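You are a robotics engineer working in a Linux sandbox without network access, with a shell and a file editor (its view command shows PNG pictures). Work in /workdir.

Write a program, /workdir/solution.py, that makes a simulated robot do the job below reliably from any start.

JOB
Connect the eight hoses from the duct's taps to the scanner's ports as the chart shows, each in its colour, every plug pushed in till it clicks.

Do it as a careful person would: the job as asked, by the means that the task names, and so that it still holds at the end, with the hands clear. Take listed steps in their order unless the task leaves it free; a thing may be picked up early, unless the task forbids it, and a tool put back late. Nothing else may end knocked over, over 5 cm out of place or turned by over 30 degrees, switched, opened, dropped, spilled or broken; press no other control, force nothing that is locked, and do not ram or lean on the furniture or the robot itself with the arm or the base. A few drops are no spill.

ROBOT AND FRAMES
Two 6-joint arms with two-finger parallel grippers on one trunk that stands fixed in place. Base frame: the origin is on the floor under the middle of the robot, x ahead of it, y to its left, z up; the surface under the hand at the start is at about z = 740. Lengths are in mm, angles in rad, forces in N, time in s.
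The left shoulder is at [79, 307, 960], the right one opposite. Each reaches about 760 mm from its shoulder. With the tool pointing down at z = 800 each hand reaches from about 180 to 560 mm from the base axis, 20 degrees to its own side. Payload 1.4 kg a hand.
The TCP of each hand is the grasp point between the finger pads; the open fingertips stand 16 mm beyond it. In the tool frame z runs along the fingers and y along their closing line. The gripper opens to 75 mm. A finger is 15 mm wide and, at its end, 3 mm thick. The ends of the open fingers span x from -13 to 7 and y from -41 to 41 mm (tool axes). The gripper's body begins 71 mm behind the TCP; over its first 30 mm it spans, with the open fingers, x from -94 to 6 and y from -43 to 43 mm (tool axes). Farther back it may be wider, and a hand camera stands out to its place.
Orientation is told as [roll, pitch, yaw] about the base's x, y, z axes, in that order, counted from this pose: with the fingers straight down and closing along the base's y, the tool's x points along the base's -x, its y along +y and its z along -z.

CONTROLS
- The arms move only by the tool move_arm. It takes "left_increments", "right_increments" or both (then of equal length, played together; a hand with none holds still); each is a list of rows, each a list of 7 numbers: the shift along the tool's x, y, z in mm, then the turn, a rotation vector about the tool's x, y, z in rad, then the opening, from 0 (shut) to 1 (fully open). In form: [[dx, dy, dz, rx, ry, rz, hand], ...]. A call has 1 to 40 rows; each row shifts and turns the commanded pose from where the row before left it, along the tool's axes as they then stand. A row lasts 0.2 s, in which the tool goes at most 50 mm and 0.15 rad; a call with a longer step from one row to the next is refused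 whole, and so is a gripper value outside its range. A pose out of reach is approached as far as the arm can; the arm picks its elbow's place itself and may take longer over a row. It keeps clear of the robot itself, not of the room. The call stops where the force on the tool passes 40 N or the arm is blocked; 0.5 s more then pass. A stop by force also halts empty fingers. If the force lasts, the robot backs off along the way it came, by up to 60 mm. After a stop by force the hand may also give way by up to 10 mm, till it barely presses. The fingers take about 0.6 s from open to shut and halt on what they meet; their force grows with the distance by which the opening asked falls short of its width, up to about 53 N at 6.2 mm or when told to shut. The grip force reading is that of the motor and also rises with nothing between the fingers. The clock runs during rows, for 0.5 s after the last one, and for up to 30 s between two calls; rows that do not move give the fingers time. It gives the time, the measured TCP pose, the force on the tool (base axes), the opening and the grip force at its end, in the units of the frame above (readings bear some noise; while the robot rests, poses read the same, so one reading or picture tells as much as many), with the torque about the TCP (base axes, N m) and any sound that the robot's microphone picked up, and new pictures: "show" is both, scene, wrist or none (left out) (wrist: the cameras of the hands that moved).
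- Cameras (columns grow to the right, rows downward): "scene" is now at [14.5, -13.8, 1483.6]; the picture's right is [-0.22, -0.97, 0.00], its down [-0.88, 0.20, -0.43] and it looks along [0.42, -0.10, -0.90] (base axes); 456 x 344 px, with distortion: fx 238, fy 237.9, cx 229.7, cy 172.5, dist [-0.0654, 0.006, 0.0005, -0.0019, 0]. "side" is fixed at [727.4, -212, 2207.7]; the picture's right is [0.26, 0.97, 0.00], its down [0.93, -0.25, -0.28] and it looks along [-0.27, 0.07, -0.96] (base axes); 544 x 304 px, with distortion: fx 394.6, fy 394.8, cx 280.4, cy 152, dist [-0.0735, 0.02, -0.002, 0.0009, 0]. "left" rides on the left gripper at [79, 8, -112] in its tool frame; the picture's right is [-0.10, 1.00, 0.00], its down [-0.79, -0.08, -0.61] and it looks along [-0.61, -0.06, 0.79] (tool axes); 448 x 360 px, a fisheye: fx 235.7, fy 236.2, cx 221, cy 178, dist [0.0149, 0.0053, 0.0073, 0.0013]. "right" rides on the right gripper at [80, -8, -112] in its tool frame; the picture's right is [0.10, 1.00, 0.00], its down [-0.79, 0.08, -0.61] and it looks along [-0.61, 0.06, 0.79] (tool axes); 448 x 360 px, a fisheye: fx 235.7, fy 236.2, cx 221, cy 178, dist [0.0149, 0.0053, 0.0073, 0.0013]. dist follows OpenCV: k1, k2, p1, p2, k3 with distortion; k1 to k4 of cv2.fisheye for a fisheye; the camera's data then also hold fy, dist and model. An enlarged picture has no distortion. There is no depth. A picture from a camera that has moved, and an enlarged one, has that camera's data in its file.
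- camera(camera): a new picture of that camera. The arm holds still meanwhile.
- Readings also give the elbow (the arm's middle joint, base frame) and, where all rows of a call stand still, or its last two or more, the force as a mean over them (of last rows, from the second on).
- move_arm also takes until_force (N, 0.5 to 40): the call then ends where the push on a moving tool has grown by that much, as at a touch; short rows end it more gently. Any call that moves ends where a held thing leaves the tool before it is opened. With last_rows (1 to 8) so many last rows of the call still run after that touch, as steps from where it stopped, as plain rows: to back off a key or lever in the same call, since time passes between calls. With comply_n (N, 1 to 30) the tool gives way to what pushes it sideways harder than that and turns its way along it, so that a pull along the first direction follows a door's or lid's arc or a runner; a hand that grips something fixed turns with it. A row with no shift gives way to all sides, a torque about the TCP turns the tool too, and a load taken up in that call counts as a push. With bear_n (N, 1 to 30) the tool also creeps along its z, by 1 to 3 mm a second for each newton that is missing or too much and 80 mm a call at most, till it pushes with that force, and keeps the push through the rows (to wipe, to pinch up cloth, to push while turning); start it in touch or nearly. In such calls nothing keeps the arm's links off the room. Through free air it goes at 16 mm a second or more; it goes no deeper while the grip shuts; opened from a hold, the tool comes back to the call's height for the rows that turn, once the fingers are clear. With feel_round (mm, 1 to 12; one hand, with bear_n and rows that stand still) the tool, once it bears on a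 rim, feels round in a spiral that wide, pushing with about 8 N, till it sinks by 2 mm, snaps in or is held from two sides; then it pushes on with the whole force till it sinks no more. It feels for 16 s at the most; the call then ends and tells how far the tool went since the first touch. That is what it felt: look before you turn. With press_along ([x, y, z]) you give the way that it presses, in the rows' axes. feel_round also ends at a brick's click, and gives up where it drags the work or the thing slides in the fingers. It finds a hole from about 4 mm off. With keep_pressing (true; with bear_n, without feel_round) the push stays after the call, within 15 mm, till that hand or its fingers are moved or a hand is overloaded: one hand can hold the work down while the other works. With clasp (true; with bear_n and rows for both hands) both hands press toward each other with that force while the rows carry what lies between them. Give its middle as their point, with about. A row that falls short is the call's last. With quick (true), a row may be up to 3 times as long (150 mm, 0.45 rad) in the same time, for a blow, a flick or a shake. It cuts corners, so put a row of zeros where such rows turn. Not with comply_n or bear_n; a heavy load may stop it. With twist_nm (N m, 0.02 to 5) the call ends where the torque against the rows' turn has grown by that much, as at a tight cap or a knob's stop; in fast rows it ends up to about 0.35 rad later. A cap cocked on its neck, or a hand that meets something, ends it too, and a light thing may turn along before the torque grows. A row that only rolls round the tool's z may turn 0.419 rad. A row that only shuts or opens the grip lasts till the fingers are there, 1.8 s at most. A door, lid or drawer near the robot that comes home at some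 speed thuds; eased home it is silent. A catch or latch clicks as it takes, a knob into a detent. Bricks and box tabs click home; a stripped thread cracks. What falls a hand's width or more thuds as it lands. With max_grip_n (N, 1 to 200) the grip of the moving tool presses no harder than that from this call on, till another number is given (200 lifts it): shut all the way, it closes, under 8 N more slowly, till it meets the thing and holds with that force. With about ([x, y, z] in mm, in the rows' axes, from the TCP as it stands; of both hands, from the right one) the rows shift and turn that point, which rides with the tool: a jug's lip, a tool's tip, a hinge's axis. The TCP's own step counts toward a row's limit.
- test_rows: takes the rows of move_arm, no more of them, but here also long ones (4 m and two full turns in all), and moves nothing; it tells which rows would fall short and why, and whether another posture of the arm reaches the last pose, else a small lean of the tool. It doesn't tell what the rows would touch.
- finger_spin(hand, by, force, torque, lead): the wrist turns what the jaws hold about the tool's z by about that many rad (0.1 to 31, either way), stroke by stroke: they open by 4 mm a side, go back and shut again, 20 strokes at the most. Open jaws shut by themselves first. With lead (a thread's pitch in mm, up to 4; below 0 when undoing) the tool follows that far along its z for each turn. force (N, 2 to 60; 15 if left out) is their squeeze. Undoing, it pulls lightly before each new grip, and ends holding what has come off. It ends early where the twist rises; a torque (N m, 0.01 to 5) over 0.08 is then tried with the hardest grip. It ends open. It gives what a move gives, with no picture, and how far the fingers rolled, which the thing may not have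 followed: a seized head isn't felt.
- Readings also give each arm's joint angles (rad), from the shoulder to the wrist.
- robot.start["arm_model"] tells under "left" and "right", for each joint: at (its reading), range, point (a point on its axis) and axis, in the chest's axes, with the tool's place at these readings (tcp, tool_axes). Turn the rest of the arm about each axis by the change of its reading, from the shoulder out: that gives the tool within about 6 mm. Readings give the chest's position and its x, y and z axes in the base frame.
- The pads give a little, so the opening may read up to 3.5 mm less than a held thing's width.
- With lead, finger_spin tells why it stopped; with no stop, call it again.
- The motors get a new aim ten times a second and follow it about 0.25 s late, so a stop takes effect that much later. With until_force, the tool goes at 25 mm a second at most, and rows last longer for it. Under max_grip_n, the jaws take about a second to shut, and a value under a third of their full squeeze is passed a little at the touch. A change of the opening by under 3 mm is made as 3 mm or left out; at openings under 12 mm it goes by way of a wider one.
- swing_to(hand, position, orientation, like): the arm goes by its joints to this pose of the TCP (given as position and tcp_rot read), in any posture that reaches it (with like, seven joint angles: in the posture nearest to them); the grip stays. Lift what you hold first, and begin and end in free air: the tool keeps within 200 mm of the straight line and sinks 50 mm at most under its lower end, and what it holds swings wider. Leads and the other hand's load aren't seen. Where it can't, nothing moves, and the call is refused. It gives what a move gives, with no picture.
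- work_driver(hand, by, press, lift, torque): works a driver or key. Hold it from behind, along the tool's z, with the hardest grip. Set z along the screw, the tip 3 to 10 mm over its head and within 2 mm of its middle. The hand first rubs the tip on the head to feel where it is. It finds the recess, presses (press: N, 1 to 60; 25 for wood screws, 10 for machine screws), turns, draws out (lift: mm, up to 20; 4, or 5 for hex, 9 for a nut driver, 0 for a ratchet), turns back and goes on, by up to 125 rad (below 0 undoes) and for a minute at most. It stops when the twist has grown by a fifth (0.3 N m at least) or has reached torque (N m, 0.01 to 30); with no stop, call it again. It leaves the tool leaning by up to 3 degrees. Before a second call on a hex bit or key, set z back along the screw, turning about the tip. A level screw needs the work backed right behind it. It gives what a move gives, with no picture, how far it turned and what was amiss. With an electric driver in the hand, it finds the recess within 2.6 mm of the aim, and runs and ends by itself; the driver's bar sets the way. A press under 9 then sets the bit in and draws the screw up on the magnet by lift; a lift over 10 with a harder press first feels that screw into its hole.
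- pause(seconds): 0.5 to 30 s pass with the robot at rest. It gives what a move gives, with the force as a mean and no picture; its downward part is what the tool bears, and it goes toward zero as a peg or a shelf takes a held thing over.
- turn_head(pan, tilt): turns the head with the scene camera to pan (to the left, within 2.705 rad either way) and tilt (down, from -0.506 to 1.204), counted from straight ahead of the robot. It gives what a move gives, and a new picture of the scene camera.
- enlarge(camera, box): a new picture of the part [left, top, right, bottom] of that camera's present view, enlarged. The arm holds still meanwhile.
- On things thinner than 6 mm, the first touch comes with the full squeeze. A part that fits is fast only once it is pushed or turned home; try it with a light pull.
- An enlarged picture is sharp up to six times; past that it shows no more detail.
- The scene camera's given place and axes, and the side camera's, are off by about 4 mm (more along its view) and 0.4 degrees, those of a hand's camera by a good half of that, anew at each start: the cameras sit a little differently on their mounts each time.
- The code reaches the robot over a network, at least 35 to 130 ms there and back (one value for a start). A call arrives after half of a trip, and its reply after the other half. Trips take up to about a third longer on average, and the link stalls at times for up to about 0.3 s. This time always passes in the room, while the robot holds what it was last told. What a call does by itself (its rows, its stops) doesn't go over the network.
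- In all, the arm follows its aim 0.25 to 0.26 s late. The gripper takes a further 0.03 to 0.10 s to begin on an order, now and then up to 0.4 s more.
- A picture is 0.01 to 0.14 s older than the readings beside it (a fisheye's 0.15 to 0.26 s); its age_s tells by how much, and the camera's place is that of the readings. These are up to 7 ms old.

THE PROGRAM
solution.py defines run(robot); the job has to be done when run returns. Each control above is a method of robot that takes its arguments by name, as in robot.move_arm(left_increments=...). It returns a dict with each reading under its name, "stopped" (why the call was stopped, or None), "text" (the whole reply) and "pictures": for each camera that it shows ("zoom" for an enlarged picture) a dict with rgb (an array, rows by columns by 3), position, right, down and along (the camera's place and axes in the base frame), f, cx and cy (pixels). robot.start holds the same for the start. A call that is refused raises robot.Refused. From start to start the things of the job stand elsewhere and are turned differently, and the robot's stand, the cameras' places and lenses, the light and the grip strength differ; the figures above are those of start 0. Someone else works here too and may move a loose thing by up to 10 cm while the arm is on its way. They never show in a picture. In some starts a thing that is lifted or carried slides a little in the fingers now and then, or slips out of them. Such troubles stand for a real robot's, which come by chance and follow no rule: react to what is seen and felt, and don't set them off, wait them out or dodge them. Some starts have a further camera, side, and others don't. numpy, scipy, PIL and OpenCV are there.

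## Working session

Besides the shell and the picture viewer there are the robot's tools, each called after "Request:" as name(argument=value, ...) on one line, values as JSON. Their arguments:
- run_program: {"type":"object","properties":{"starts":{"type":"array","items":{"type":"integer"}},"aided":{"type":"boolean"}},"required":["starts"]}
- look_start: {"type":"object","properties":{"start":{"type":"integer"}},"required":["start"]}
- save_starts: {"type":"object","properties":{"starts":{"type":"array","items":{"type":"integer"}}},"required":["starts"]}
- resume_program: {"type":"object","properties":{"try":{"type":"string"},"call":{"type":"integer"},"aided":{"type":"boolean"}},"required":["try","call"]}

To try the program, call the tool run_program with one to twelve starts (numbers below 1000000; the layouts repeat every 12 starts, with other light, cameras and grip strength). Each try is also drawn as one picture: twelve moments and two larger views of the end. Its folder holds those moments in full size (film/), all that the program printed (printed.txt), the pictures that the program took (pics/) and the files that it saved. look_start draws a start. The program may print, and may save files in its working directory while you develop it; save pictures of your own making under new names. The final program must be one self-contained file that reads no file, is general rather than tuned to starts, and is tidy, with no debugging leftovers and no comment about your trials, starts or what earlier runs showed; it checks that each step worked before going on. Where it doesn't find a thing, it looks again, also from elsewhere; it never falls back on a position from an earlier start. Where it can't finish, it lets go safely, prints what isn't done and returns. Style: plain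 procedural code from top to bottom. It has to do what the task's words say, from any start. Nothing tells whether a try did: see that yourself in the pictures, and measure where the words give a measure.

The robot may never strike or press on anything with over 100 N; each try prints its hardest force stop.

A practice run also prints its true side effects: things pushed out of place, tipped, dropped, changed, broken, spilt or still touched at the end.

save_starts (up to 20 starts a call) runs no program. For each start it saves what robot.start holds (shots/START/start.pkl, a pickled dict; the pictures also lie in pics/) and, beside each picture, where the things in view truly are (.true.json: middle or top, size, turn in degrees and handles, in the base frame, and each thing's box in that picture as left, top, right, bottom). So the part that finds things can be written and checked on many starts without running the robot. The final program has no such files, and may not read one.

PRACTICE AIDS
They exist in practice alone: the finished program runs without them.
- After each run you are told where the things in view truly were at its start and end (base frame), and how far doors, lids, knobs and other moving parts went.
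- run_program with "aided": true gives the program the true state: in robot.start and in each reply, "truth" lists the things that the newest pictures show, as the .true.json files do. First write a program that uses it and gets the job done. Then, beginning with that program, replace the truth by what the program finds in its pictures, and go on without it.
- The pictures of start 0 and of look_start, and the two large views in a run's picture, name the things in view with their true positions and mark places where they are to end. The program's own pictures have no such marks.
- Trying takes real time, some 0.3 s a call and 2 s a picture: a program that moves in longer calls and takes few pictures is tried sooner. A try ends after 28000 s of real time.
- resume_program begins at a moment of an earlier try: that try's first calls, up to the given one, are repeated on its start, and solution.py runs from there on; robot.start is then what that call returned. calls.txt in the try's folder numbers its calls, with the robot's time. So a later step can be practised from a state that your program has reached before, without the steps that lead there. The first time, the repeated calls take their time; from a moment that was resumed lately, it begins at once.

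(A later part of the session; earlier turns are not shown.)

```bash
cd /workdir; cat src/p9_main.py src/dev.py
```

```text
# ---------------------------------------------------------------- the job

ATTEMPTS = 11         # for one hose, before the next one has its turn
TIME_LIMIT = 9000.0   # s, after which nothing new is begun


def side_by_side(near):
    """Carries both plugs, pins down, to in front of the robot; the near hand's is the farther out.

    If a hand points outward, both first turn inward, which parts their wrists.
    """
    if any(SIDE[hand] * pose(hand)[1][1, 2] > 0.05 for hand in SIDE):
        carry({hand: (pose(hand)[0], turn(-0.45 * SIDE[hand] * UP) @ pose(hand)[1]) for hand in SIDE})
    carry({hand: upright(hand, -50 * SIDE[hand], np.array([430 if hand == near else 370, 95 * SIDE[hand], 1020]))
           for hand in SIDE})


def secure(near, colour):
    """Gets both plugs of one hose into the two hands, each in a grip that can push it home."""
    for _ in range(9):
        holding = [hand for hand in SIDE if holds(hand)]
        if not holding:
            pick_up(near, colour)
        elif len(holding) == 1:
            take_hanging(OTHER[holding[0]], colour)
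        else:
            side_by_side(near)
            for hand in SIDE:
                inspect(hand, colour)
            worst = max(SIDE, key=grip_fault)
            log("faults", [round(grip_fault(hand), 2) for hand in SIDE])  # DEV
            if grip_fault(worst) <= 1:
                return
            hand_back(worst)
    raise Trouble("the plugs do not sit well in the fingers")


def start_both(near, holes, colour):
    """Puts both plugs of a hose into their holes so far that they stand by themselves; returns the holes' frames.

    Both pins are entered before either is pushed, so that a failure is easily undone.
    """
    secure(near, colour)
    dev_checkpoint()  # DEV
    for heights in ((130, 170), (55, 55)):
        carry({hand: hover(hand, name, height) for (hand, name), height in zip(holes.items(), heights)})
    frames = {hand: enter(hand, name, colour) for hand, name in holes.items()}
    for hand, name in holes.items():
        frames[hand] = start_in(hand, name, colour, frames[hand])
        STATE["in seal"].append(hand)
    STATE["in seal"].clear()
    return frames


def recover(near, keep):
    """After a failed step: frees the hands, except that one which holds a plug may keep it."""
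    holding = [hand for hand in (near, OTHER[near]) if holds(hand)]
    while STATE["in seal"]:
        if STATE["in seal"][-1] in holding:
            pull_out(STATE["in seal"][-1])
        STATE["in seal"].pop()
    aloft = holding or [hand for hand in (near, OTHER[near]) if grips(hand) and pose(hand)[0][2] > TABLE + 45][:1]
    for hand in SIDE:
        if hand not in aloft and STATE["opening"][hand] == 0:
            relax(hand, opening=40)
    move({hand: rise(hand, 1040 if aloft else 900) for hand in SIDE}, 100)
    for hand in aloft:
        settle(hand)
    if len(aloft) == 2:
        aloft.sort(key=grip_fault)
        try:
            side_by_side(near)
            hand_back(aloft[1])
        except Trouble:
            if all([holds(hand) for hand in SIDE]):
                let_go(min(SIDE, key=lambda hand: pose(hand)[0][2]))
            raise
    if aloft:
        park(OTHER[aloft[0]])
        if not (holding and keep):
            lay_down(aloft[0])


def push_both(near, holes, colour, frames):
    """Pushes both plugs home, the tap's first unless the other arm hinders it, and takes each hand out of the way."""
    frames[near] = seat(near, holes[near], colour, frames[near], give_way=True)
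    first = near if holes[near] in STATE["clicked"] else OTHER[near]
    for hand in (first, OTHER[first]):
        seat(hand, holes[hand], colour, frames[hand])
        let_go(hand)
        move({hand: rise(hand, 980)})
        if hand == first:
            move({hand: shifted(hand, 150 * level(90 * SIDE[hand]))})


def connect(tap, port, colour):
    """Tries to connect one hose, beginning anew when a step fails; ends with both hands free."""
    near = "left" if TAPS[tap][1] > 0 else "right"
    holes = {near: tap, OTHER[near]: port}
    for attempt in range(ATTEMPTS + 3):
        giving_up = attempt >= ATTEMPTS or LINK["readings"]["t"] > TIME_LIMIT
        try:
            if attempt:
                recover(near, keep=attempt % 3 and not giving_up)
            if giving_up:
                return
            log("======", (tap, port, colour)); dev_checkpoint()  # DEV
            frames = start_both(near, holes, colour)
        except Trouble as trouble:
            log("TROUBLE", trouble)  # DEV
            print(f"{colour} hose from {tap} to {port}: {trouble}")
        else:
            STATE["done"].append((tap, port, colour))
            push_both(near, holes, colour, frames)
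            return


def put_away():
    """Lets go of whatever is still held and takes the hands clear."""
    for hand in SIDE:
        try:
            if STATE["opening"][hand] == 0:
                let_go(hand)
            park(hand)
        except Trouble as trouble:
            print(f"{hand} hand: {trouble}")


def run(robot):
    try:
        if dev_restore(robot): return dev_rest()  # DEV
        begin(robot)
        park(*SIDE)
        STATE["chart"] = sorted(study_rig(), key=lambda row: (row[2] != "red", abs(TAPS[row[0]][1])))
        for row in 2 * STATE["chart"]:
            if row not in STATE["done"]:
                connect(*row)
    except Trouble as trouble:
        print(f"Stopped: {trouble}")
    put_away()
    dev_end()  # DEV
    missing = [name for name in HOLES if name not in STATE["clicked"]]
    print(f"Not done: no plug has clicked into {', '.join(missing)}" if missing else "All eight hoses are connected.")
import pickle, time, base64, zlib
np.set_printoptions(precision=2, suppress=True, linewidth=200)
_OUT = open("out.txt", "w"); _LOG = []; _N = [0]
def log(*a):
    print('%4d %6.1f' % (_N[0], LINK["readings"]["t"]), *[round(float(x), 3) if isinstance(x, (float, np.floating)) else x for x in a], file=_OUT, flush=True)
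def dev_call(c, kw, r):
    _N[0] += 1
    extra = [l for l in r['text'].split('\n') if not l.startswith(('t:', 'left_', 'right_', 'chest', 'head', 'left joints', 'right joints', 'stops so far'))]
    if c not in ('enlarge', 'camera', 'turn_head') and extra: log('  !!', c, str(extra)[:260])
    if 'truth' in r: LINK['truth'] = r['truth']
def dev_move(h, goal):
    p, R = pose(h); e = p - goal[0]
    if VERBOSE > 1 or np.linalg.norm(e) > 9: log('  move', h[0], np.round(goal[0]), 'err', e.round(1), np.degrees(turn_vector(R @ goal[1].T)).round(1), 'sag', np.round(1000 * STATE['sag'][h]).astype(int), 'F', reading(h, 'force'))
def dev_keep(name, *data):
    pickle.dump(data, open('%s_%04d.pkl' % (name, _N[0]), 'wb'))
def dev_image(name, im):
    cv2.imwrite('%04d_%s.jpg' % (_N[0], name), np.ascontiguousarray(np.clip(im, 0, 255).astype(np.uint8)[..., ::-1]))
def dev_checkpoint():
    open('state_%04d.bin' % _N[0], 'wb').write(zlib.compress(pickle.dumps(STATE))); log('checkpoint')
def dev_restore(robot):
    if RESUME is None: return False
    LINK.update(robot=robot, readings=robot.start); STATE.update(pickle.loads(zlib.decompress(base64.b64decode(RESUME[1])))); _N[0] = RESUME[0]
    for k, v in {'free spot': {h: (420, 60) for h in SIDE}, 'in seal': [], 'clicked': set()}.items(): STATE.setdefault(k, v)
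    return True
def true_plugs():
    out = []
    for t in LINK.get('truth', []):
        if 'plug' in t['name']:
            a, b = np.radians(t['yaw'] + 90), np.radians(t['tilt']); d = np.array([np.cos(a) * np.sin(b), np.sin(a) * np.sin(b), -np.cos(b)])
            out.append((np.array(t['centre'], float) - 2.75 * d, d))
    return out
VERBOSE = False
RESUME = None
def dev_plug(kind, hand, pic, plug, misfit, quality):
    p, R = pose(hand); a = R.T @ plug[1][:, 0]; m = R.T @ (plug[0] - p); z = plug[1].T @ R[:, 1]
    txt = 'pin %.1f y %.1f dep %.1f th %.1f side %.1f roll %.0f mis %.2f q %.2f' % (m @ PIN_WAY, m[1], m @ SIGHT, np.degrees(np.arctan2(a[0], a[2])), np.degrees(a[1]), (np.degrees(np.arctan2(z[2], z[1])) + 30) % 60 - 30, misfit, quality)
    log(kind, hand[0], plug[0].round(0), txt, 'w', reading(hand, 'grip_width')); dev_image(kind, overlay(pic, [plug], text='%d %s' % (_N[0], kind)))
def dev_choices(hand, pic, choices):
    best = {}
    for c in sorted(choices, key=lambda c: c[0]): best.setdefault(id(c[1]), c)
    log('choices', ' '.join('(%.0f %.0f b%.0f s%d o%d: %.1f)' % (*c[1][0][:2], np.degrees(np.arctan2(c[1][1][1, 0], c[1][1][0, 0])) % 360, c[2], c[3], c[0]) for c in best.values())); dev_image('table', overlay(pic, [c[1] for c in best.values()])[::-1, ::-1])
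def dev_pinch(view, middle, heading, tilt, cost):
    im = overlay(view); u = project(view, [middle + 16 * level(heading + 90), middle - 16 * level(heading + 90), middle, middle + 25 * level(heading)]).astype(int)
    cv2.line(im, tuple(u[0]), tuple(u[1]), (0, 160, 0), 2); cv2.line(im, tuple(u[2]), tuple(u[3]), (0, 0, 0), 1)
    log('hose at', middle.round(), heading, tilt, cost); dev_image('table', im[::-1, ::-1])
def overlay(pic, plugs=(), hole=None, name=None, text=''):
    im = np.clip(pic['rgb'], 0, 255).astype(np.uint8); im = np.ascontiguousarray((255 * (im / 255.) ** 0.7).astype(np.uint8))
    for pl in plugs:
        for part in (BODY, COLLAR, PIN, CONE):
            u = project(pic, placed(pl, part)).astype(np.float32)
            cv2.polylines(im, [np.clip(cv2.convexHull(u) * 16, -1e6, 1e6).astype(np.int32)], True, (0, 255, 0), 1, cv2.LINE_8, 4)
    if hole is not None:
        for n in PLATES[plate_of(name)][0]:
            u = project(pic, placed(hole, prism([(0, 4.1)], 16)[:, [1, 2, 0]] + HOLES[n] - HOLES[name]))
            if abs(u).max() < 2000: cv2.polylines(im, [(u * 16).astype(np.int32)], True, (255, 255, 0), 1, cv2.LINE_8, 4)
    cv2.putText(im, text, (4, im.shape[0] - 6), 0, 0.6, (255, 0, 255), 2)
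    return im
def dev_hole(kind, hand, name, pic, hole, score):
    (a, l, h), _ = landing(hand, hole); e = hole_frame(name); v = unit((hole[0] - pic['position']) * (1, 1, 0)); d = plug_tip(hand) - hole[0]
    pin = hole[1].T @ held_plug(hand)[1][:, 0]; m = STATE['held'][hand]
    log(kind, hand[0], name, 's %.2f' % score, 'ahead %.1f left %.1f h %.1f' % (a, l, h), 'view %.1f %.1f' % (d @ v, d @ np.cross(UP, v)), 'lean %.1f' % np.degrees(np.arccos(-pin[2])),
        *(('off', (hole[0] - e[0]).round(1), np.degrees(turn_vector(hole[1] @ e[1].T)).round(1)) if kind == 'find' else ('held', placed(m, TIP).round(1))))
    if VERBOSE: dev_keep(kind, {**pic, 'rgb': np.clip(pic['rgb'], 0, 255).astype(np.uint8)}, held_plug(hand), hole, name, hand)
    dev_image(kind, overlay(pic, [held_plug(hand)], hole, name, '%d %s %s' % (_N[0], kind, name)))
def dev_try(hand, name, hole):
    (a, l, h), _ = landing(hand, hole); v = unit((hole[0] - hand_camera(hand)['position']) * (1, 1, 0)); b = np.degrees(joints(hand)[0])
    STATE['try'] = 'ahead %.1f left %.1f h %.1f skew %.0f cam %.0f' % (a, l, h, np.degrees(np.arctan2(v[1], v[0])) - b, (hand_camera(hand)['position'] - hole[0])[2]); log('TRY', hand[0], name, STATE['try'])
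def dev_end():
    turn_head(0, 0.95); dev_image("end", overlay(close_up("scene", placed(STATE["frame"]["scanner"], np.r_[SCANNER, DUCT]), 20)))
def dev_rest():
    for row in 2 * STATE["chart"]:
        if row not in STATE["done"]: connect(*row)
    put_away(); dev_end(); print(len(STATE["done"]), "done", sorted(STATE["clicked"]))
```

```bash
cd /workdir; cat src/p5_plates.py src/p8_insert.py
```

```text
# ---------------------------------------------------------------- seeing holes

def plate_of(name):
    return next(plate for plate, (names, _) in PLATES.items() if name in names)


def hole_frame(name):
    """A hole's place and the plate's axes, as the head camera saw them."""
    frame = STATE["frame"][plate_of(name)]
    return placed(frame, HOLES[name]), frame[1]


def hole_pattern(name, step):
    """Points of the plate around a hole, in the hole's frame, and how white the plate is there."""
    x0, x1, y0, y1 = PLATES[plate_of(name)][1]
    points = grid((x0 + 0.5, x1 - 1, max(y0 + 1, HOLES[name][1] - 64), min(y1 - 1, HOLES[name][1] + 64)), step, 0)
    look = sample(blur(STATE["look"][plate_of(name)], 0.8 * step), 2 * (points[..., 1::-1] - (y0, x0)))
    return points - HOLES[name] * (1, 1, 0), look


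def marks(white, valid, sigma):
    """Small bright and dark marks of a picture, with its shading taken out and a spread of 1."""
    valid = valid.astype(np.float32)
    fine, coarse = (blur(white * valid, s) / np.maximum(blur(valid, s), 1e-3) for s in (sigma, 4 * sigma + 3))
    relief = (fine - coarse) * valid
    return relief / max(np.sqrt(np.sum(relief**2) / max(valid.sum(), 1)), 1e-3)


def search_hole(pic, name, hole):
    """Frames near the expected one in which a hand camera's picture resembles the plate, the best first."""
    step, reach = 1.5, 24
    points, look = hole_pattern(name, step)
    pattern = marks(look, np.ones_like(look), 1.0)
    area = grid(np.r_[points[0, 0, 0], points[-1, -1, 0], points[0, 0, 1], points[-1, -1, 1]]
                + step * reach * np.array([-1, 1, -1, 1]), step, 0)
    white = blur(np.minimum(whiteness(pic["rgb"]) + 1, 200), 1.5)
    found = []
    for *lean, rise in itertools.product((-6, -3, 0, 3, 6), (-6, -3, 0, 3, 6), (-4, 0, 4), range(-21, 22, 7)):
        frame = hole[0] + UP * rise, turn(np.radians(lean)) @ hole[1]
        view = sample(white, project(pic, placed(frame, area)))
        relief = np.clip(marks(view, view > 0, 1.0), -2, 2.5)
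        cell, score = peak(cv2.matchTemplate(relief, pattern, cv2.TM_CCOEFF_NORMED))
        found.append((score, (placed(frame, [*(cell - reach) * step, 0]), frame[1])))
    return [frame for _, frame in sorted(found, key=lambda item: -item[0])]


def fit_hole(pic, name, hole, plug, spread, sigmas):
    """The hole's frame that lays the plate's pattern best on a picture, and how well (1 is perfect).

    spread is how far the frame may stray: along the picture's axes (mm), then in its turn (degrees).
    """
    def posed(x):
        return hole[0] + camera_axes(pic) @ (x * spread)[:3], turn(np.radians(x * spread)[3:]) @ hole[1]

    def relief(x):
        return marks(sample(white, project(pic, placed(posed(x), points))), valid, 1.0)[valid]

    x, score = np.zeros(6), 0.0
    for sigma in sigmas:
        points, look = hole_pattern(name, sigma)
        white = blur(whiteness(pic["rgb"]), 0.5 * sigma + 0.3)
        pixels = project(pic, placed(posed(x), points))
        valid = ((pixels > 6) & (pixels < np.subtract(white.shape[::-1], 7))).all(axis=2)
        for part in (BODY, PIN):
            valid &= outside(pic, placed(plug, part), pixels.reshape(-1, 2)).reshape(valid.shape) > 3
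        if valid.mean() < 0.2:
            return hole, 0.0
        pattern = marks(look, valid, 1.0)[valid]
        x = solve(lambda x: relief(x) - pattern, x, 1.2, 0.03, rounds=14)
        score = float(np.mean(relief(x) * pattern))
    return posed(x), score

# ---------------------------------------------------------------- pushing plugs home

def plug_tip(hand):
    return placed(held_plug(hand), TIP)


def upright(hand, heading, tip, normal=UP):
    """The tool pose that puts the held plug's tip at this place, its pin against normal and the hand toward heading."""
    held = STATE["held"][hand]
    axes = plug_axes(-normal, level(heading)) @ plug_axes(held[1][:, 0], SIGHT).T
    return tip - axes @ placed(held, TIP), axes


def expected_hole(hand, name):
    """Where a hand will find a hole by its own readings, which differ from the head camera's."""
    place, axes = hole_frame(name)
    return place + STATE["hole offset"][hand], axes


def pushing(hand, q, force):
    """How far the commands have to lead these joint angles for the held plug's tip to push with this force (N)."""
    tip = placed(arm_pose(hand, q), placed(STATE["held"][hand], TIP))
    return jacobian(hand, q, tip).T @ force / 1000 / STIFFNESS


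def pressing(hand, q, normal, force):
    """The lead that presses the pin into its hole with this force; None if there is no room for it.

    The push slants forward, and outward if need be, as the command of the soft arm has to stay clear of the robot.
    """
    forward = arm_pose(hand, q)[1][:, 2] * (1, 1, 0)
    for extra in (0, 0.06, 0.12, 0.18):
        lead = pushing(hand, q, force * ((0.37 + 0.75 * extra) * forward + 0.7 * extra * level(0) - normal))
        if all(reaches(hand, *arm_pose(hand, q + share * lead), 0.02) for share in (0.5, 1)):
            return lead
    return None


def best_heading(hand, name, place):
    """The heading (degrees) nearest to the arm's own in which a hand stays clear of the hoses and has room to press."""
    inward = -SIDE[hand]
    wanted = inward * arm_bearing(hand, place)
    if name in TAPS:
        hoses = [(tap, port) for tap, port, _ in STATE["chart"] if -inward * (TAPS[name] - TAPS[tap])[1] >= 0]
        beyond = max(-inward * (0.45 * TAPS[tap] + 0.55 * PORTS[port] - TAPS[name])[1] for tap, port in hoses)
        wanted = max(wanted, np.degrees(np.arctan2(beyond + 72, 92)))
    else:
        wanted = np.clip(wanted, 10, 42)
    for force, widest in ((34, 80 if name in TAPS else 50), (15, 80), (0, 80)):
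        for heading in sorted(range(0, widest + 1, 2), key=lambda heading: abs(heading - wanted)):
            low, high = (upright(hand, inward * heading, place + UP * height) for height in (-8, 60))
            if reaches(hand, *low) and reaches(hand, *high) and pressing(hand, arm_joints(hand, *low), UP, force) is not None:
                return inward * heading
    raise Trouble(f"hole {name} is out of reach")


def hover(hand, name, height):
    """The pose with the held plug's tip at this height over a hole, or as near to that as the arm reaches."""
    place = expected_hole(hand, name)[0]
    position, axes = upright(hand, best_heading(hand, name, place), place + UP * height)
    nearer = [position - back * level(arm_bearing(hand, position)) for back in range(0, 100, 10)]
    return next((place for place in nearer if slack(hand, place, axes) > 0.1), position), axes


def find_hole(hand, name):
    """The frame of a hole as the camera of the hand above it sees it."""
    expected = expected_hole(hand, name)
    pic = close_up(hand, expected[0], 85)
    fits = [fit_hole(pic, name, frame, held_plug(hand), [8, 8, 8, 5, 5, 5], (2.5, 1.2))
            for frame in search_hole(pic, name, expected)[:3]]
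    hole, score = max(fits, key=lambda fit: fit[1])
    dev_hole("find", hand, name, pic, hole, score)  # DEV
    if score < 0.6:
        raise Trouble(f"hole {name} is not in view")
    STATE["hole offset"][hand] = hole[0] - hole_frame(name)[0]
    return hole


def watch_hole(hand, name, colour, hole):
    """Measures anew how the plug sits in the fingers and where the hole is; None if the hole doesn't show.

    From low down the plate's distance can't be judged, so there it is taken from the arm's readings.
    """
    pic = close_up(hand, [hole[0], placed(held_plug(hand), -0.4 * TIP)], 30)
    inspect(hand, colour, pic)
    spread = [3, 3, 2, 1, 1, 1] if (pic["position"] - hole[0]) @ hole[1][:, 2] > 42 else [3, 3, 0.01, 0.4, 0.4, 0.1]
    seen, score = fit_hole(pic, name, hole, held_plug(hand), spread, (2.5, 1.2, 0.6))
    dev_hole("watch", hand, name, pic, seen, score)  # DEV
    return seen if score > 0.45 else None


def landing(hand, hole):
    """How far ahead and left of the hole the tip lands if the shoulder lowers it, and its height over the plate.

    Also gives how each of the three changes with the joints (mm per rad).
    """
    q, tip, normal = joints(hand), plug_tip(hand), hole[1][:, 2]
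    left = level(np.degrees(q[0]) + 90)
    rates = jacobian(hand, q, tip)
    ahead = unit(np.cross(left, normal))
    ways = np.array([ahead - normal * (ahead @ rates[:, 1]) / (normal @ rates[:, 1]), np.cross(normal, ahead), normal])
    return ways @ (tip - hole[0]), ways @ rates


def depth_in(hand, hole):
    """How deep the pin is in the hole, from where the camera's line of sight to the hole passes the pin."""
    eye, (middle, axes) = hand_camera(hand)["position"], held_plug(hand)
    return TIP[0] - np.linalg.lstsq(np.column_stack([axes[:, 0], eye - hole[0]]), eye - middle, rcond=None)[0][0]


def nudge(hand, joint, change):
    """Turns one joint a little while the others stay where their friction holds them."""
    before, way = joints(hand), np.eye(6)[joint] * np.sign(change)
    aim = np.where(way, before + change + STATE["sag"][hand] + way * FRICTION, STATE["aim"][hand])
    play({hand: [aim, aim]})
    note_sag(hand, before, way)
    log("  nudge", joint, round(1000 * change, 1), "got", np.round(1000 * (joints(hand) - before), 1))  # DEV


def planar_steps(hand):
    """The joint steps that take the tip 1 mm forward, 1 mm down, or pitch the hand about it by 1 degree."""
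    q = joints(hand)
    rates = jacobian(hand, q, plug_tip(hand))[:, 1:4]
    return np.pad(np.linalg.inv([level(np.degrees(q[0])) @ rates, -rates[2], np.degrees([1, 1, 1])]).T, ((0, 0), (1, 2)))


def line_up(hand, name, colour, heading, hole, short, aside):
    """Brings the tip just over the plate, about so many mm short and left of the hole; None if it fails."""
    for tries in range(12):
        (ahead, left, height), rates = landing(hand, hole)
        normal = hole[1][:, 2]
        lean = angle_between(held_plug(hand)[1][:, 0], -normal)
        if tries > 4 and height > 12:
            raise Trouble("the hand is held back")
        if not (tries and -4.5 < ahead + short < 1.5 and abs(left) < 5 and 2.5 < height < 10 and lean < 2.5):
            goal = hole[0] + normal * (6.5 if tries else 20) - short * level(np.degrees(joints(hand)[0]))
            carry({hand: upright(hand, heading, goal, normal)}, 60)
        elif abs(left - aside) > 0.6 + 0.07 * tries:
            nudge(hand, 4, (aside - left) / rates[1, 4])
        else:
            return hole
        hole = watch_hole(hand, name, colour, hole)
        if hole is None:
            break
    return None


def slide_in(hand, hole, beyond):
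    """Sets the tip down and slides it forward under a light load till it drops or is beyond mm past the hole."""
    (_, _, height), rates = landing(hand, hole)
    forward = planar_steps(hand)[0]
    load = pushing(hand, joints(hand), -2 * hole[1][:, 2])
    start = STATE["aim"][hand].copy()
    start[1] = joints(hand)[1] + STATE["sag"][hand][1] + FRICTION[1] - height / rates[2, 1]
    play({hand: [start, start, start + 0.6 * load, start + load]})
    for way in np.arange(2, 19, 1.5):
        ahead, _, height = landing(hand, hole)[0]
        log("   slide", way, landing(hand, hole)[0].round(1))  # DEV
        if height < -3.2 or ahead > beyond:
            break
        play({hand: [start + load + forward * way]})
    rest = joints(hand) + STATE["sag"][hand]
    play({hand: [rest + share * load for share in (1.5, 2.5, 2.5, 1.2, 1.2)]})


def is_in(hand, hole):
    """Whether the pin is in the hole's mouth at least."""
    _, left, height = landing(hand, hole)[0]
    return depth_in(hand, hole) > 2.3 and height < -1.8 and abs(left) < 3


def enter(hand, name, colour):
    """Puts the held plug's pin into a hole as far as it slides freely; returns the hole's frame."""
    sag = STATE["sag"][hand]
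    for short, aside, beyond in ((0, 0, 2), (1.5, 0, 4), (1, 1.2, 3), (1, -1.2, 3), (4, 0, 6), (2, 2.2, 4), (2, -2.2, 4)):
        inspect(hand, colour)
        if grip_fault(hand) > 1.15:
            raise Trouble("the plug has shifted in the fingers")
        hole = find_hole(hand, name)
        hole = line_up(hand, name, colour, best_heading(hand, name, hole[0]), hole, short, aside)
        if hole is not None:
            dev_try(hand, name, hole)  # DEV
            slide_in(hand, hole, beyond)
            hole = watch_hole(hand, name, colour, hole)
            log("ENTER", hand, name, aside, hole and depth_in(hand, hole), hole and is_in(hand, hole))  # DEV
        if hole is not None and is_in(hand, hole):
            return hole
        STATE["sag"][hand] = sag
        carry({hand: rise(hand, pose(hand)[0][2] + 50)}, 60)
    raise Trouble(f"the pin does not find hole {name}")


def press(hand, name, normal, force):
    """Pushes the pin along its hole, rocking it a little, with as much of this force (N) as there is room for.

    Notes a click. Returns False if the other arm was in the way.
    """
    rest = joints(hand) + STATE["sag"][hand]
    for force in range(force, 0, -2):
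        lead = pressing(hand, rest, normal, force)
        if lead is not None:
            rock = 2.5 * planar_steps(hand)[2]
            leads = [lead / 2, lead, lead + rock, lead - rock, lead + rock, lead - rock, lead / 2, lead / 30, lead / 30]
            log("  press", force)  # DEV
            text = play({hand: [np.clip(rest + lead, LOW, HIGH) for lead in leads]}, quick=True)["text"]
            if "snap" in text:
                STATE["clicked"].add(name)
                log("SEAT", hand, name, "%d%s" % (force, "s" * int(grip_lean(hand) < 42)))  # DEV
            return "other arm" not in text
    return True


def start_in(hand, name, colour, hole):
    """Pushes an entered pin through the hole's seal, entering it anew if it only stood on the rim; returns the hole's frame."""
    for tries in range(3):
        if tries:
            carry({hand: rise(hand, pose(hand)[0][2] + 50)}, 60)
            hole = enter(hand, name, colour)
        for force in (14, 20):
            press(hand, name, hole[1][:, 2], force)
            hole = watch_hole(hand, name, colour, hole) or hole
            log("SEAL", hand, name, force, depth_in(hand, hole))  # DEV
            if name in STATE["clicked"] or depth_in(hand, hole) > 5.5:
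                return hole
            if depth_in(hand, hole) < 2.3:
                break
    raise Trouble(f"the pin does not go into hole {name}")


def pull_out(hand):
    """Draws a pin that is not yet home straight out of its hole."""
    rest, height = joints(hand) + STATE["sag"][hand], plug_tip(hand)[2]
    for force in (6, 10, 14, 18, 24, 30):
        lead = pushing(hand, rest, -force * held_plug(hand)[1][:, 0])
        play({hand: [np.clip(rest + lead, LOW, HIGH)]}, quick=True)
        log("  pull", force, plug_tip(hand)[2] - height)  # DEV
        if plug_tip(hand)[2] > height + 12:
            return


def relax(hand, opening):
    """Opens the fingers (mm), with the arm pushing no longer."""
    STATE["held"].pop(hand, None)
    STATE["opening"][hand] = opening / 75
    play({hand: [joints(hand) + STATE["sag"][hand]] * 3})
    STATE["aim"][hand] = joints(hand) + STATE["sag"][hand]


def grip_anew(hand, colour, plug):
    """Opens the fingers and takes a plug that stands in its hole in the proper grip."""
    relax(hand, opening=29)
    facing, correction = pose(hand)[1][:, 2] * (1, 1, 0), np.zeros(3)
    for _ in range(5):
        axes = plug_axes(plug[1][:, 0], facing) @ plug_axes(PIN_WAY, SIGHT).T
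        position = plug[0] - axes @ AIR_GRIP
        touch_down(hand, (position + correction, axes))
        correction = np.clip(correction + 0.6 * (position - pose(hand)[0]), -8, 8)
        pic = close_up(hand, placed(plug, [0.7 * TIP, -0.8 * TIP]), 14)
        plug, misfit = fit_plug(coloured(pic, colour, plug[0]), [plug], [5, 5, 3, 0.1, 1, 1])
        plug, quality = sharpened(pic, plug)
        dev_plug("standing", hand, pic, plug, misfit, quality)  # DEV
        off = abs(pose(hand)[1].T @ (plug[0] - pose(hand)[0]) - AIR_GRIP)
        if misfit > 0.4 or (off < (2.5, 4, 2.5)).all():
            break
    if misfit > 0.4 or (off > (4.5, 7, 4.5)).any() or not close_on(hand, plug):
        raise Trouble("the fingers do not get round the plug in its hole")
    inspect(hand, colour)


def steepen(hand, colour):
    """Tilts the hand up about a plug that stands in its hole, holding it lightly, so that the wrist can push harder."""
    (position, axes), (middle, held_axes) = pose(hand), STATE["held"][hand]
    for angle in np.radians(np.arange(grip_lean(hand) - 33, 5, -3)):
        tilted = axes @ turn([0, angle, 0])
        goal = position + (axes - tilted) @ middle - 2 * UP, tilted
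        if reaches(hand, *goal, 0.15):
            play({hand: [STATE["aim"][hand]] * 4}, max_grip_n=4)
            log("  light", reading(hand, "grasp_force"), reading(hand, "grip_width"), np.degrees(angle))  # DEV
            touch_down(hand, goal)
            play({hand: [STATE["aim"][hand]] * 4}, max_grip_n=200)
            log("NOTE tilted %.0f" % np.degrees(turn_vector(axes.T @ pose(hand)[1])[1]), reading(hand, "grasp_force"), (pose(hand)[0] - goal[0]).round(1))  # DEV
            STATE["held"][hand] = middle, turn([0, -angle, 0]) @ held_axes
            inspect(hand, colour)
            return


def seat(hand, name, colour, hole, give_way=False):
    """Pushes a plug that stands in its hole harder and harder till it clicks; returns the hole's frame.

    With give_way it stops as soon as the other arm is in the way.
    """
    depth, normal = 7.5, hole[1][:, 2]
    for tries, force in enumerate((28, 34, 40, 38, 44, 50, 38, 44, 50, 44, 50, 50)):
        if name in STATE["clicked"]:
            break
        try:
            if not holds(hand) or tries in (6, 9) or tries and grip_fault(hand, min(grip_lean(hand), 53)) > 1.3:
                axes = plug_axes(-normal, pose(hand)[1][:, 2])
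                grip_anew(hand, colour, (hole[0] - axes @ (TIP - (depth, 0, 0)), axes))
            if tries > 2 or pressing(hand, joints(hand) + STATE["sag"][hand], normal, force) is None:
                steepen(hand, colour)
            hole = placed(held_plug(hand), TIP - (depth, 0, 0)), hole[1]
            if not press(hand, name, normal, force) and give_way:
                break
            seen = watch_hole(hand, name, colour, hole) if name not in STATE["clicked"] else None
            if seen is not None:
                hole, depth = seen, depth_in(hand, seen)
                log("  depth", depth)  # DEV
                if depth > 12.1:
                    STATE["clicked"].add(name)
                    log("NOTE no click heard")  # DEV
        except Trouble as trouble:
            log("TROUBLE", trouble)  # DEV
            print(f"hole {name}: {trouble}")
            let_go(hand)
    return hole


def let_go(hand):
    """Opens the fingers round their plug and draws them back."""
    relax(hand, opening=26)
    position, axes = pose(hand)
    ways = [UP * 20 - back * axes @ SIGHT for back in (36, 24, 12)]
    move({hand: shifted(hand, next((way for way in ways if reaches(hand, position + way, axes, 0.02)), UP * 20))}, 100)
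```

```bash
cd /workdir; cat src/p6_grips.py
```

```text
# ---------------------------------------------------------------- holding plugs

# In the tool's frame: the camera's line of sight to the fingertips, the way a held pin points, and where
# the middle of a plug comes to sit when it is taken from the table or in the air.
SIGHT = unit([-79.0, 0.0, 112.0])
PIN_WAY = unit([np.sin(np.radians(54)), 0.0, np.cos(np.radians(54))])
TABLE_GRIP = 7.0 * PIN_WAY + 11.8 * SIGHT
AIR_GRIP = 7.6 * PIN_WAY + 9.8 * SIGHT
# Ways to hand a hose over: the holding hand's heading, the taking hand's heading and by how much it leans back
# (all in degrees), and how far ahead of the robot the free plug hangs.
HANDOVERS = ((87, 90, 0, 345), (-6, 34, 3, 430), (-15, 15, 2, 430), (87, 90, 5, 345), (72, 62, 4, 400), (24, 50, 4, 410))
HANGING_HEIGHT, SHOWING_HEIGHT = 1025.0, 1295.0


def held_plug(hand):
    """The held plug's frame in the base frame."""
    tool, held = pose(hand), STATE["held"][hand]
    return placed(tool, held[0]), tool[1] @ held[1]


def note_held(hand, plug):
    position, axes = pose(hand)
    STATE["held"][hand] = axes.T @ (plug[0] - position), axes.T @ plug[1]


def grips(hand):
    """Whether the shut fingers have anything between them, if only the hose."""
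    return STATE["opening"][hand] == 0 and reading(hand, "grip_width") > 0.8


def holds(hand):
    """Whether a plug is still between the fingers."""
    if hand in STATE["held"] and not 11.0 < reading(hand, "grip_width") < 17.0:
        log("LOST", hand, reading(hand, "grip_width"))  # DEV
        del STATE["held"][hand]
    return hand in STATE["held"]


def carry(goals, speed=170.0):
    """Moves hands and checks that they get there with what they hold."""
    holding = [hand for hand in SIDE if holds(hand)]
    if move(goals, speed)["stopped"]:
        raise Trouble("an arm was held up")
    if not all([holds(hand) for hand in holding]):
        raise Trouble("a plug slipped out")


def inspect(hand, colour, pic=None):
    """Measures how the plug sits in the fingers; with a picture given, the last measure is kept to if it fits."""
    plug, quality = held_plug(hand), 0.0
    if pic is not None:
        plug, quality = refine_plug(pic, plug, [1, 1, 1, 2, 1.5, 1.5])
        log("  track", hand, quality)  # DEV
    if quality < 0.55:
        pic = close_up(hand, placed(held_plug(hand), [TIP, -0.8 * TIP]), 8)
        plug = held_plug(hand)
        guesses = [(plug[0] + plug[1][:, 0] * shift, plug[1]) for shift in range(-9, 10, 3)]
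        plug, misfit = fit_plug(coloured(pic, colour, plug[0]), guesses, [4, 4, 0.1, 0.1, 0.1, 1])
        plug, quality = sharpened(pic, plug, (-7, -3.5, 0, 3.5, 7), (-12, 0, 12))
        dev_plug("held", hand, pic, plug, misfit, quality)  # DEV
        if misfit > 0.4:
            raise Trouble("the plug does not show between the fingers")
    note_held(hand, plug)


def grip_lean(hand):
    """The angle (degrees) between the fingers and the held plug's pin."""
    pin = STATE["held"][hand][1][:, 0]
    return np.degrees(np.arctan2(pin[0], pin[2]))


def grip_fault(hand, lean=53.0):
    """How far the grip is from one that can push the plug home; up to 1 will do."""
    middle, axes = STATE["held"][hand]
    past_tips = (middle - (5, 0, 16)) @ axes[:, 0]
    return max(abs(grip_lean(hand) - lean) / 10, abs(axes[1, 0]) / 0.15, abs(past_tips + 6) / 5, abs(middle @ SIGHT - 9) / 7.5)


def close_on(hand, plug):
    """Shuts the fingers on a plug, which they centre and straighten; returns whether they hold it."""
    note_held(hand, plug)
    middle, axes = STATE["held"][hand]
    STATE["held"][hand] = middle * (1, 0, 1), turn_onto(axes[:, 0], axes[:, 0] * (1, 0, 1)) @ axes
    grip(hand, 0)
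    return holds(hand)


def taking_pose(hand, middle, pin, heading, lean_back=0.0):
    """The tool pose that takes a hanging plug from the hand's own side; leaning back (degrees) clears the hose."""
    pin_way = turn([0, np.radians(lean_back), 0]) @ PIN_WAY
    axes = plug_axes(pin, level(-heading * SIDE[hand])) @ plug_axes(pin_way, SIGHT).T
    return middle - axes @ AIR_GRIP, axes


def showing_pose(hand, way):
    """The pose in which a hand, rolled on its side, lets the free plug hang in front of the robot."""
    heading, _, _, ahead = way
    axes = tool_axes(-heading * SIDE[hand], 82) @ turn(UP * np.radians(90 * SIDE[hand]))
    return (ahead, 0, SHOWING_HEIGHT) + 90 * level((90 - heading) * SIDE[hand]), axes


def hang_out(hand):
    """Raises a hose beside the rig, letting it swing round in front of the hand so that it hangs free of it."""
    x, y, z = pose(hand)[0]
    if z > SHOWING_HEIGHT - 40:
        return
    y = SIDE[hand] * max(SIDE[hand] * y, SIDE[hand] * beside_rig(hand, 330)[1])
    top = (430, y, SHOWING_HEIGHT - 10)
    if z > 1000:
        carry({hand: in_line(hand, top, 60, np.clip(-np.degrees(joints(hand)[5]), -90, 90))})
    carry({hand: in_line(hand, (np.clip(x, 340, 440), y, 1060), 30)})
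    carry({hand: in_line(hand, top, 60, 90 * SIDE[hand])})


def find_hanging(hand, colour, expected, reach):
    pic = close_up(hand, expected, 0.75 * reach + 28)
    found = hanging_plugs(coloured(pic, colour, expected), expected, reach)
    if not found:
        return None
    plug, misfit = min(found, key=lambda fit: fit[1] + np.linalg.norm(fit[0][0] - expected) / 2000)
    quality = 0  # DEV
    if reach < 50:
        plug, quality = sharpened(pic, plug, leans=(-8, 8))
    dev_plug("hanging", hand, pic, plug, misfit, quality)  # DEV
    return plug


def spot_hanging(hand, colour, way):
    """Has the other hand show its hose, lets the swinging die down and finds the free plug's middle from afar."""
    _, heading, _, ahead = way
    expected = np.array([ahead, 0.0, HANGING_HEIGHT])
    hang_out(OTHER[hand])
    STATE["opening"][hand] = 1.0
    for shift in (0 * UP, -40 * UP, 70 * UP):
        position, axes = taking_pose(hand, expected + shift, -UP, heading)
        carry({OTHER[hand]: showing_pose(OTHER[hand], way), hand: (position - 140 * axes @ SIGHT, axes)})
        call("pause", seconds=4)
        plug = find_hanging(hand, colour, expected, 130)
        if plug is not None:
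            log("  hangs at", (plug[0] - expected).round(), way)  # DEV
            return plug[0]
    raise Trouble("the hanging plug is not in view")


def close_in(hand, colour, middle, way):
    """Brings the open fingers round a hanging plug and returns its frame; None if the hose keeps it away from them.

    A hand that leans back from the start, to leave a bent hose room, also stays wide open and follows the
    plug's sideways slant only in part, so that the hose passes between the fingers' heels.
    """
    _, heading, lean_back, _ = way
    roomy, untouched, sideways = lean_back > 0, -UP, level(90 - heading * SIDE[hand])
    for standoff in (60, 24, 0, 0, 0, 0, 0):
        slant = unit(untouched - 0.45 * roomy * (untouched @ sideways) * sideways)
        position, axes = taking_pose(hand, middle, slant, heading, lean_back)
        STATE["opening"][hand] = 1.0 if standoff > 30 or roomy else 42 / 75
        tool = position - standoff * axes @ SIGHT, axes
        if not (reaches(hand, position, axes, 0.02) and reaches(hand, *tool, 0.0)):
            return None
        if move({hand: tool}, 100 if standoff else 60)["stopped"]:
            return None
        plug = find_hanging(hand, colour, middle, 25 + standoff / 3) or find_hanging(hand, colour, middle, 70)
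        if plug is None:
            return None
        middle = plug[0]
        off, pin = pose(hand)[1].T @ (middle - pose(hand)[0]) - AIR_GRIP, pose(hand)[1].T @ plug[1][:, 0]
        if standoff < 30 and off @ SIGHT > standoff + 20 - lean_back:
            return None
        if standoff or off @ SIGHT < 3.5:
            untouched = plug[1][:, 0]
        if standoff:
            continue
        if (abs(off @ PIN_WAY) < 2.6 and -5 < off @ SIGHT < 3.5 and abs(off[1]) < 7
                and angle_between(pin * (1, 0.3 if roomy else 1, 1), PIN_WAY) < 8):
            return plug
        if off @ SIGHT >= 3.5:
            lean_back = min(lean_back + 3, 6)
        call("pause", seconds=1.5)
    return None


def take_hanging(hand, colour):
    """Takes the plug that hangs under the other hand; if the hose's bend is in the way, it is met from another side."""
    for way in HANDOVERS:
        for _ in range(2):
            plug = close_in(hand, colour, spot_hanging(hand, colour, way), way)
            if plug is not None and close_on(hand, plug):
                inspect(hand, colour)
                if grip_fault(hand) < 0.95:
                    return
                log("NOTE poor grip %.2f" % grip_fault(hand))  # DEV
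            relax(hand, opening=60)
            carry({hand: shifted(hand, -100 * unit(pose(hand)[1] @ SIGHT * (1, 1, 0)))})
            if plug is None:
                break
    raise Trouble("the hanging plug does not come between the fingers")


def hand_back(hand):
    """Leaves a hose to the other hand, letting go of the plug near where it is going to hang."""
    place = np.array([HANDOVERS[0][3], 15 * SIDE[hand], HANGING_HEIGHT])
    carry({OTHER[hand]: showing_pose(OTHER[hand], HANDOVERS[0]), hand: upright(hand, -75 * SIDE[hand], place)})
    let_go(hand)
```

```bash
cd /workdir; cat src/p4_plugs.py; cat dev/sum.py; cat dev/views.py
```

```text
# ---------------------------------------------------------------- seeing plugs

LOOKS_LARGER = 1.025    # than its nominal size, in a picture


def around(x, radius, degrees):
    return LOOKS_LARGER * np.array([x, radius * np.cos(np.radians(degrees)), radius * np.sin(np.radians(degrees))])


def prism(sections, sides=12):
    """Corners of a solid about the x axis, from its (x, radius) sections."""
    return np.array([around(x, radius, 360 * k / sides) for x, radius in sections for k in range(sides)])


# A plug in its own frame: origin in the middle of the coloured six-sided body, x toward the pin, a flat facing z.
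BODY = prism([(-11.0, 7.0), (-10.0, 8.0), (10.0, 8.0), (11.0, 7.0)], 6)
COLLAR = prism([(11.0, 5.8), (12.5, 5.8)])
PIN = prism([(12.5, 3.0), (23.6, 3.0), (25.0, 2.1)])
CONE = prism([(-11.0, 4.5), (-14.0, 4.5), (-20.0, 3.0)])
STUB = prism([(-20.0, 2.25), (-28.0, 2.25)])
TIP = around(25.0, 0.0, 0.0)
LYING = TABLE + 7.0


def plug_axes(pin, facing):
    """Axes of a plug with this pin direction and one flat turned as near as may be to facing."""
    side = unit(np.cross(facing, pin))
    return np.column_stack([unit(pin), side, np.cross(unit(pin), side)])


def colour_share(rgb, colour, scale):
    """From 0 to 1: whether each pixel (so many to the mm) shows a hose colour; a pale gleam on a plug counts too."""
    strength = tint(rgb, colour)
    share = np.clip((strength - 0.12) / 0.2, 0, 1)
    enclosed = cv2.morphologyEx(share, cv2.MORPH_CLOSE, disc(2 * int(5 * scale) + 1))
    return np.maximum(share, np.minimum(enclosed, (strength - 0.05) / 0.06))


def coloured(pic, colour, place):
    """A picture shrunk to at most 3.7 pixels to the mm at this place, with its share of a hose colour."""
    scale = pic["f"] / np.linalg.norm(place - pic["position"])
    factor = min(3.7 / scale, 1.0)
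    rgb = cv2.resize(pic["rgb"], None, fx=factor, fy=factor, interpolation=cv2.INTER_AREA)
    return {**pic, "rgb": rgb, "share": colour_share(rgb, colour, scale * factor), "f": pic["f"] * factor,
            "cx": (pic["cx"] + 0.5) * factor - 0.5, "cy": (pic["cy"] + 0.5) * factor - 0.5}


def outside(pic, points, pixels):
    """How far pixels lie outside the outline of a convex solid; below zero inside it."""
    flat = project(pic, points)
    hull = flat[cv2.convexHull(flat.astype(np.float32), returnPoints=False).ravel()]
    edges = np.roll(hull, -1, axis=0) - hull
    normals = edges[:, ::-1] * (1, -1) / np.maximum(np.linalg.norm(edges, axis=1), 1e-9)[:, None]
    return (pixels @ normals.T - (hull * normals).sum(1)).max(1)


def drawn(pic, plug, pixels, soft):
    """Where a plug in this pose would show its colour."""
    def cover(part):
        return 0.5 - 0.5 * np.tanh(outside(pic, placed(plug, part), pixels) / soft)
    body, stub = cover(BODY), cover(STUB)
    end_on = (np.asarray(pic["position"]) - plug[0]) @ plug[1][:, 0]
    if end_on > 11:
        body *= (1 - cover(COLLAR)) * (1 - cover(PIN))
    elif end_on < -11:
        body *= 1 - cover(CONE)
    return np.maximum(body, stub if end_on < 0 else stub * (1 - cover(CONE)))


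def fit_plug(pic, guesses, spread):
    """The plug pose near the best of the guesses that explains the coloured pixels, and its misfit.

    spread is how far the pose may stray from the guess: along the picture's axes (mm), then about the plug's (degrees).
    """
    share, scale = pic["share"], pic["f"] / ((guesses[0][0] - pic["position"]) @ camera_axes(pic)[:, 2])
    every = np.argwhere(np.ones_like(share))[:, ::-1]
    near = every[np.linalg.norm(every - project(pic, guesses[0][0]), axis=1) < 30 * scale]
    near = near[::len(near) // 2500 + 1]
    seen = blur(share, scale)[near[:, 1], near[:, 0]]
    guess = min(guesses, key=lambda plug: np.sum((drawn(pic, plug, near, 1.3 * scale) - seen) ** 2))

    def posed(x):
        return guess[0] + camera_axes(pic) @ (x * spread)[:3], guess[1] @ turn(np.radians(x * spread)[3:])

    x = np.zeros(6)
    for soft in (1.5 * scale, max(0.4 * scale, 0.9)):
        edge = np.min([outside(pic, placed(posed(x), part), every) for part in (BODY, PIN, CONE, STUB)], axis=0)
        pixels = every[(edge < 2.5 * soft) & (edge > -max(4 * soft, 4 * scale))]
        pixels = pixels[::len(pixels) // 2500 + 1]
        if len(pixels) < 50:
            return guess, 1.0
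        seen = blur(share, 0.75 * soft)[pixels[:, 1], pixels[:, 0]]
        x = solve(lambda x: drawn(pic, posed(x), pixels, soft) - seen, x, 0.4, 0.02)
    plug = posed(x)
    pixels = every[np.minimum(outside(pic, placed(plug, BODY), every) - 1.5 * scale,
                              outside(pic, placed(plug, np.r_[PIN, STUB]), every)) < 0]
    error = abs(drawn(pic, plug, pixels, 0.9) - share[pixels[:, 1], pixels[:, 0]])
    return plug, float(np.mean(error)) if len(error) > 50 else 1.0


def plug_edges(pic, plug):
    """Short pieces of the edges that a camera sees of a plug between the fingers: their ends in the plug's frame."""
    eye = (pic["position"] - plug[0]) @ plug[1]
    front = np.degrees(np.arctan2(eye[2], eye[1]))
    pieces = []
    for (x0, r0), (x1, r1) in (((13, 3), (15.2, 3)), ((15.2, 3), (17.4, 3)), ((20.6, 3), (23.3, 3)),
                               ((11.4, 5.8), (12.3, 5.8)), ((-11.7, 4.5), (-13.6, 4.5)), ((-15, 4.25), (-19, 3.25))):
        pieces += [(around(x0, r0, front + side), around(x1, r1, front + side)) for side in (-88, 88)]
    for x, radius in ((25, 2.1), (23.6, 3), (12.5, 5.8), (-20, 3)):
        pieces += [(around(x, radius, front + a), around(x, radius, front + a + 40)) for a in (-60, -20, 20)]
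    for corner in range(0, 360, 60):
        if np.cos(np.radians(corner - front)) > 0.65:
            pieces += [(around(x, 8, corner), around(x + 4.5, 8, corner)) for x in (-9, -4.5, 0, 4.5)]
        if np.cos(np.radians(corner + 30 - front)) > 0.3:
            for x, radius in ((-11, 7), (-10, 8), (10, 8), (11, 7)):
                marks_along = np.linspace(around(x, radius, corner), around(x, radius, corner + 60), 9)
                pieces += [(marks_along[1], marks_along[4]), (marks_along[4], marks_along[7])]
    return np.array(pieces)


def refine_plug(pic, plug, spread):
    """Lays a plug's edges on those of the picture; returns the pose and how well they meet (0 to 1)."""
    scale = pic["f"] / np.linalg.norm(plug[0] - pic["position"])
    image = blur(np.sqrt(np.maximum(pic["rgb"], 0).astype(np.float32) + 4), 0.7)

    def posed(x):
        return plug[0] + camera_axes(pic) @ (x * spread)[:3], plug[1] @ turn(np.radians(x * spread)[3:])

    x = np.zeros(6)
    for reach in (0.8, 0.6, 0.4, 0.3, 0.25):
        pieces = plug_edges(pic, posed(x))
        ends = project(pic, placed(posed(x), pieces))
        along = ends[:, 1] - ends[:, 0]
        normals = along[:, ::-1] * (1, -1) / np.linalg.norm(along, axis=1)[:, None]
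        offsets = np.linspace(-2, 2, 61) * reach * scale
        lines = ends[:, 0, None] + normals[:, None] * offsets[:, None]
        profiles = np.mean([sample(image, lines + s * along[:, None]) for s in np.linspace(0, 1, 9)], axis=0)
        slopes = np.linalg.norm(np.gradient(profiles, offsets, axis=1), axis=2)
        crest = (slopes >= np.roll(slopes, 1, 1)) & (slopes >= np.roll(slopes, -1, 1))
        best = (crest * np.sqrt(slopes) * np.exp(-0.5 * (offsets / (reach * scale))**2)).argmax(1)
        weights = np.minimum(slopes[np.arange(len(best)), best] * scale / 2, 1)
        targets = ends.mean(1) + normals * offsets[best, None]

        def gaps(x):
            return ((project(pic, placed(posed(x), pieces.mean(1))) - targets) * normals).sum(1) / scale

        x = solve(lambda x: weights * gaps(x), x, 0.35 * reach, 0.015, rounds=4)
    STATE["edges"] = pieces, gaps(x), weights, targets, normals  # DEV
    return posed(x), float(np.mean(weights * np.exp(-0.5 * (gaps(x) / 0.12)**2)))


def lumps(share, radius):
    """Middles (pixels) and half widths of the coloured patches that are thicker than twice this radius."""
    depth = cv2.distanceTransform(np.pad(share > 0.5, 1).astype(np.uint8), cv2.DIST_L2, 5)[1:-1, 1:-1]
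    smooth = blur(depth, 0.7 * radius)
    tops = (smooth == cv2.dilate(smooth, disc(2 * int(1.5 * radius) + 1))) & (depth > radius)
    return [(np.array([c, r], float), depth[r, c]) for r, c in np.argwhere(tops)]


def sharpened(pic, plug, depths=(-4, 0, 4), leans=(0,)):
    """The best edge fit from starts that are shifted along the view (mm) and leant toward it (degrees)."""
    view = unit(plug[0] - pic["position"])
    starts = [(plug[0] + view * depth + plug[1][:, 0] * shift,
               turn(unit(np.cross(view, plug[1][:, 0])) * np.radians(lean)) @ plug[1] @ turn([np.radians(roll), 0, 0]))
              for depth, lean, shift, roll in itertools.product(depths, leans, (-0.7, 0.7), (-20, 0, 20))]
    spread = [2, 2, 5, 8, 6, 3]
    return refine_plug(pic, max((refine_plug(pic, start, spread) for start in starts), key=lambda fit: fit[1])[0], spread)


def lying_plugs(pic, spread):
    """The plugs that lie on the table in a picture, each with its misfit."""
    found = []
    for pixel, _ in lumps(pic["share"], 4.8 * pic["f"] / (pic["position"][2] - LYING) * max(-pic["along"][2], 0.5)):
        ray = sight_line(pic, pixel)
        if ray[2] < -0.3:
            middle = pic["position"] + ray * (LYING - pic["position"][2]) / ray[2]
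            guesses = [(middle, plug_axes(level(bearing), UP)) for bearing in range(0, 360, 12)]
            found.append(fit_plug(pic, guesses, spread))
    return [(plug, misfit) for plug, misfit in found if misfit < 0.27]


def hanging_plugs(pic, expected, reach):
    """The plugs that hang within reach (mm) of a place in a picture, each with its misfit."""
    found = []
    along = camera_axes(pic)[:, 2]
    for pixel, half_width in lumps(pic["share"], 5.5 * pic["f"] / ((expected - pic["position"]) @ along + reach)):
        ray = sight_line(pic, pixel)
        middle = pic["position"] + ray / (ray @ along) * pic["f"] * 7.6 / half_width
        if np.linalg.norm(middle - expected) < reach + 25:
            across = unit(np.cross(ray, UP))
            guesses = [(middle, plug_axes(turn(np.radians(ray * swing + across * lean)) @ -UP, ray) @ turn([roll, 0, 0]))
                       for swing in range(-60, 61, 12) for lean in (-18, 0, 18) for roll in (0, np.pi / 6)]
            found.append(fit_plug(pic, guesses, [4, 4, 15, 15, 15, 15]))
    return [(plug, misfit) for plug, misfit in found if misfit < 0.27 and np.linalg.norm(plug[0] - expected) < reach]
import sys,re,glob
for d in sys.argv[1:]:
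    L=open(d+'/out.txt').read().split('\n'); print('##',d); cur=''
    for l in L:
        t=l[12:]; n=l[:4].strip()
        if t.startswith('======'):
            if cur: print(cur)
            cur=n+' '+''.join(re.findall(r"'(\w)'",t))+':'
        elif t.startswith('choices'): cur+=' S'
        elif t.startswith('pinched'): cur+=' P(%s)'%t.split()[1]
        elif t.startswith('lying'): cur+='l'
        elif t.startswith('  hangs at'): m=re.search(r'\((-?\d+),',t); cur+=' H'+('' if not m or m.group(1)=='87' else m.group(1))
        elif t.startswith('hanging'): cur+='h'
        elif t.startswith('standing'): cur+='~'
        elif t.startswith('faults'): cur+=' f'+'/'.join(re.findall(r'\d\.\d+',t))
        elif t.startswith('ENTER'): w=t.split(); cur+=' %s%s'%(w[2],'+' if w[-1]=='True' else '-')
        elif t.startswith('SEAL'): w=t.split(); cur+=' %s:%s/%.1f'%(w[2],w[3],float(w[4])) if (w[3]!='14' or float(w[4])<5.5) else ''
        elif t.startswith('SEAT'): w=t.split(); cur+=' %s@%s'%(w[2],w[3])
        elif t.startswith('LOST'): cur+=' LOST(%s)'%n
        elif t.startswith('TROUBLE'): cur+=' !%s[%s]'%(n,t[8:])
        elif t.startswith('NOTE'): cur+=' <%s>'%t[5:]
        elif '!!' in t and ('stopped' in t or 'thud' in t):
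            cur+=' (%s %s)'%(n,' '.join(k for k in ('thud','blocked','left the tool','force','body') if k in t))
    print(cur)
exec(open('/workdir/dev/off.py').read()); useall(globals()); devtools(globals())
import zlib, re
from dev.picof import picof
dev_choices=dev_pinch=dev_plug=dev_image=lambda *a: None
def load_state(run, call):
    fs=sorted(glob.glob('/workdir/runs/%s/state_*.bin'%run)); f=[x for x in fs if int(x[-8:-4])<=call][-1]
    STATE.clear(); STATE.update(pickle.loads(zlib.decompress(open(f,'rb').read())))
def load_view(run, call, hand, colour):
    global turn_head, close_up
    load_state(run, call); pics=[balanced('scene',loadpic(picof(run,c))) for c in range(call-4,call+1)]
    turn_head=lambda *a: pics.pop(0); close_up=lambda *a: pics.pop(0)
    return survey(hand,colour)
def surveys(run):
    out=[]; row=None
    for l in open('/workdir/runs/%s/out.txt'%run):
        if l[12:].startswith('======'): row=re.findall(r"'(\w+)'",l); first=True
        elif l[12:].startswith('choices') and first: out.append((int(l[:4]),row)); first=False
    return out
```

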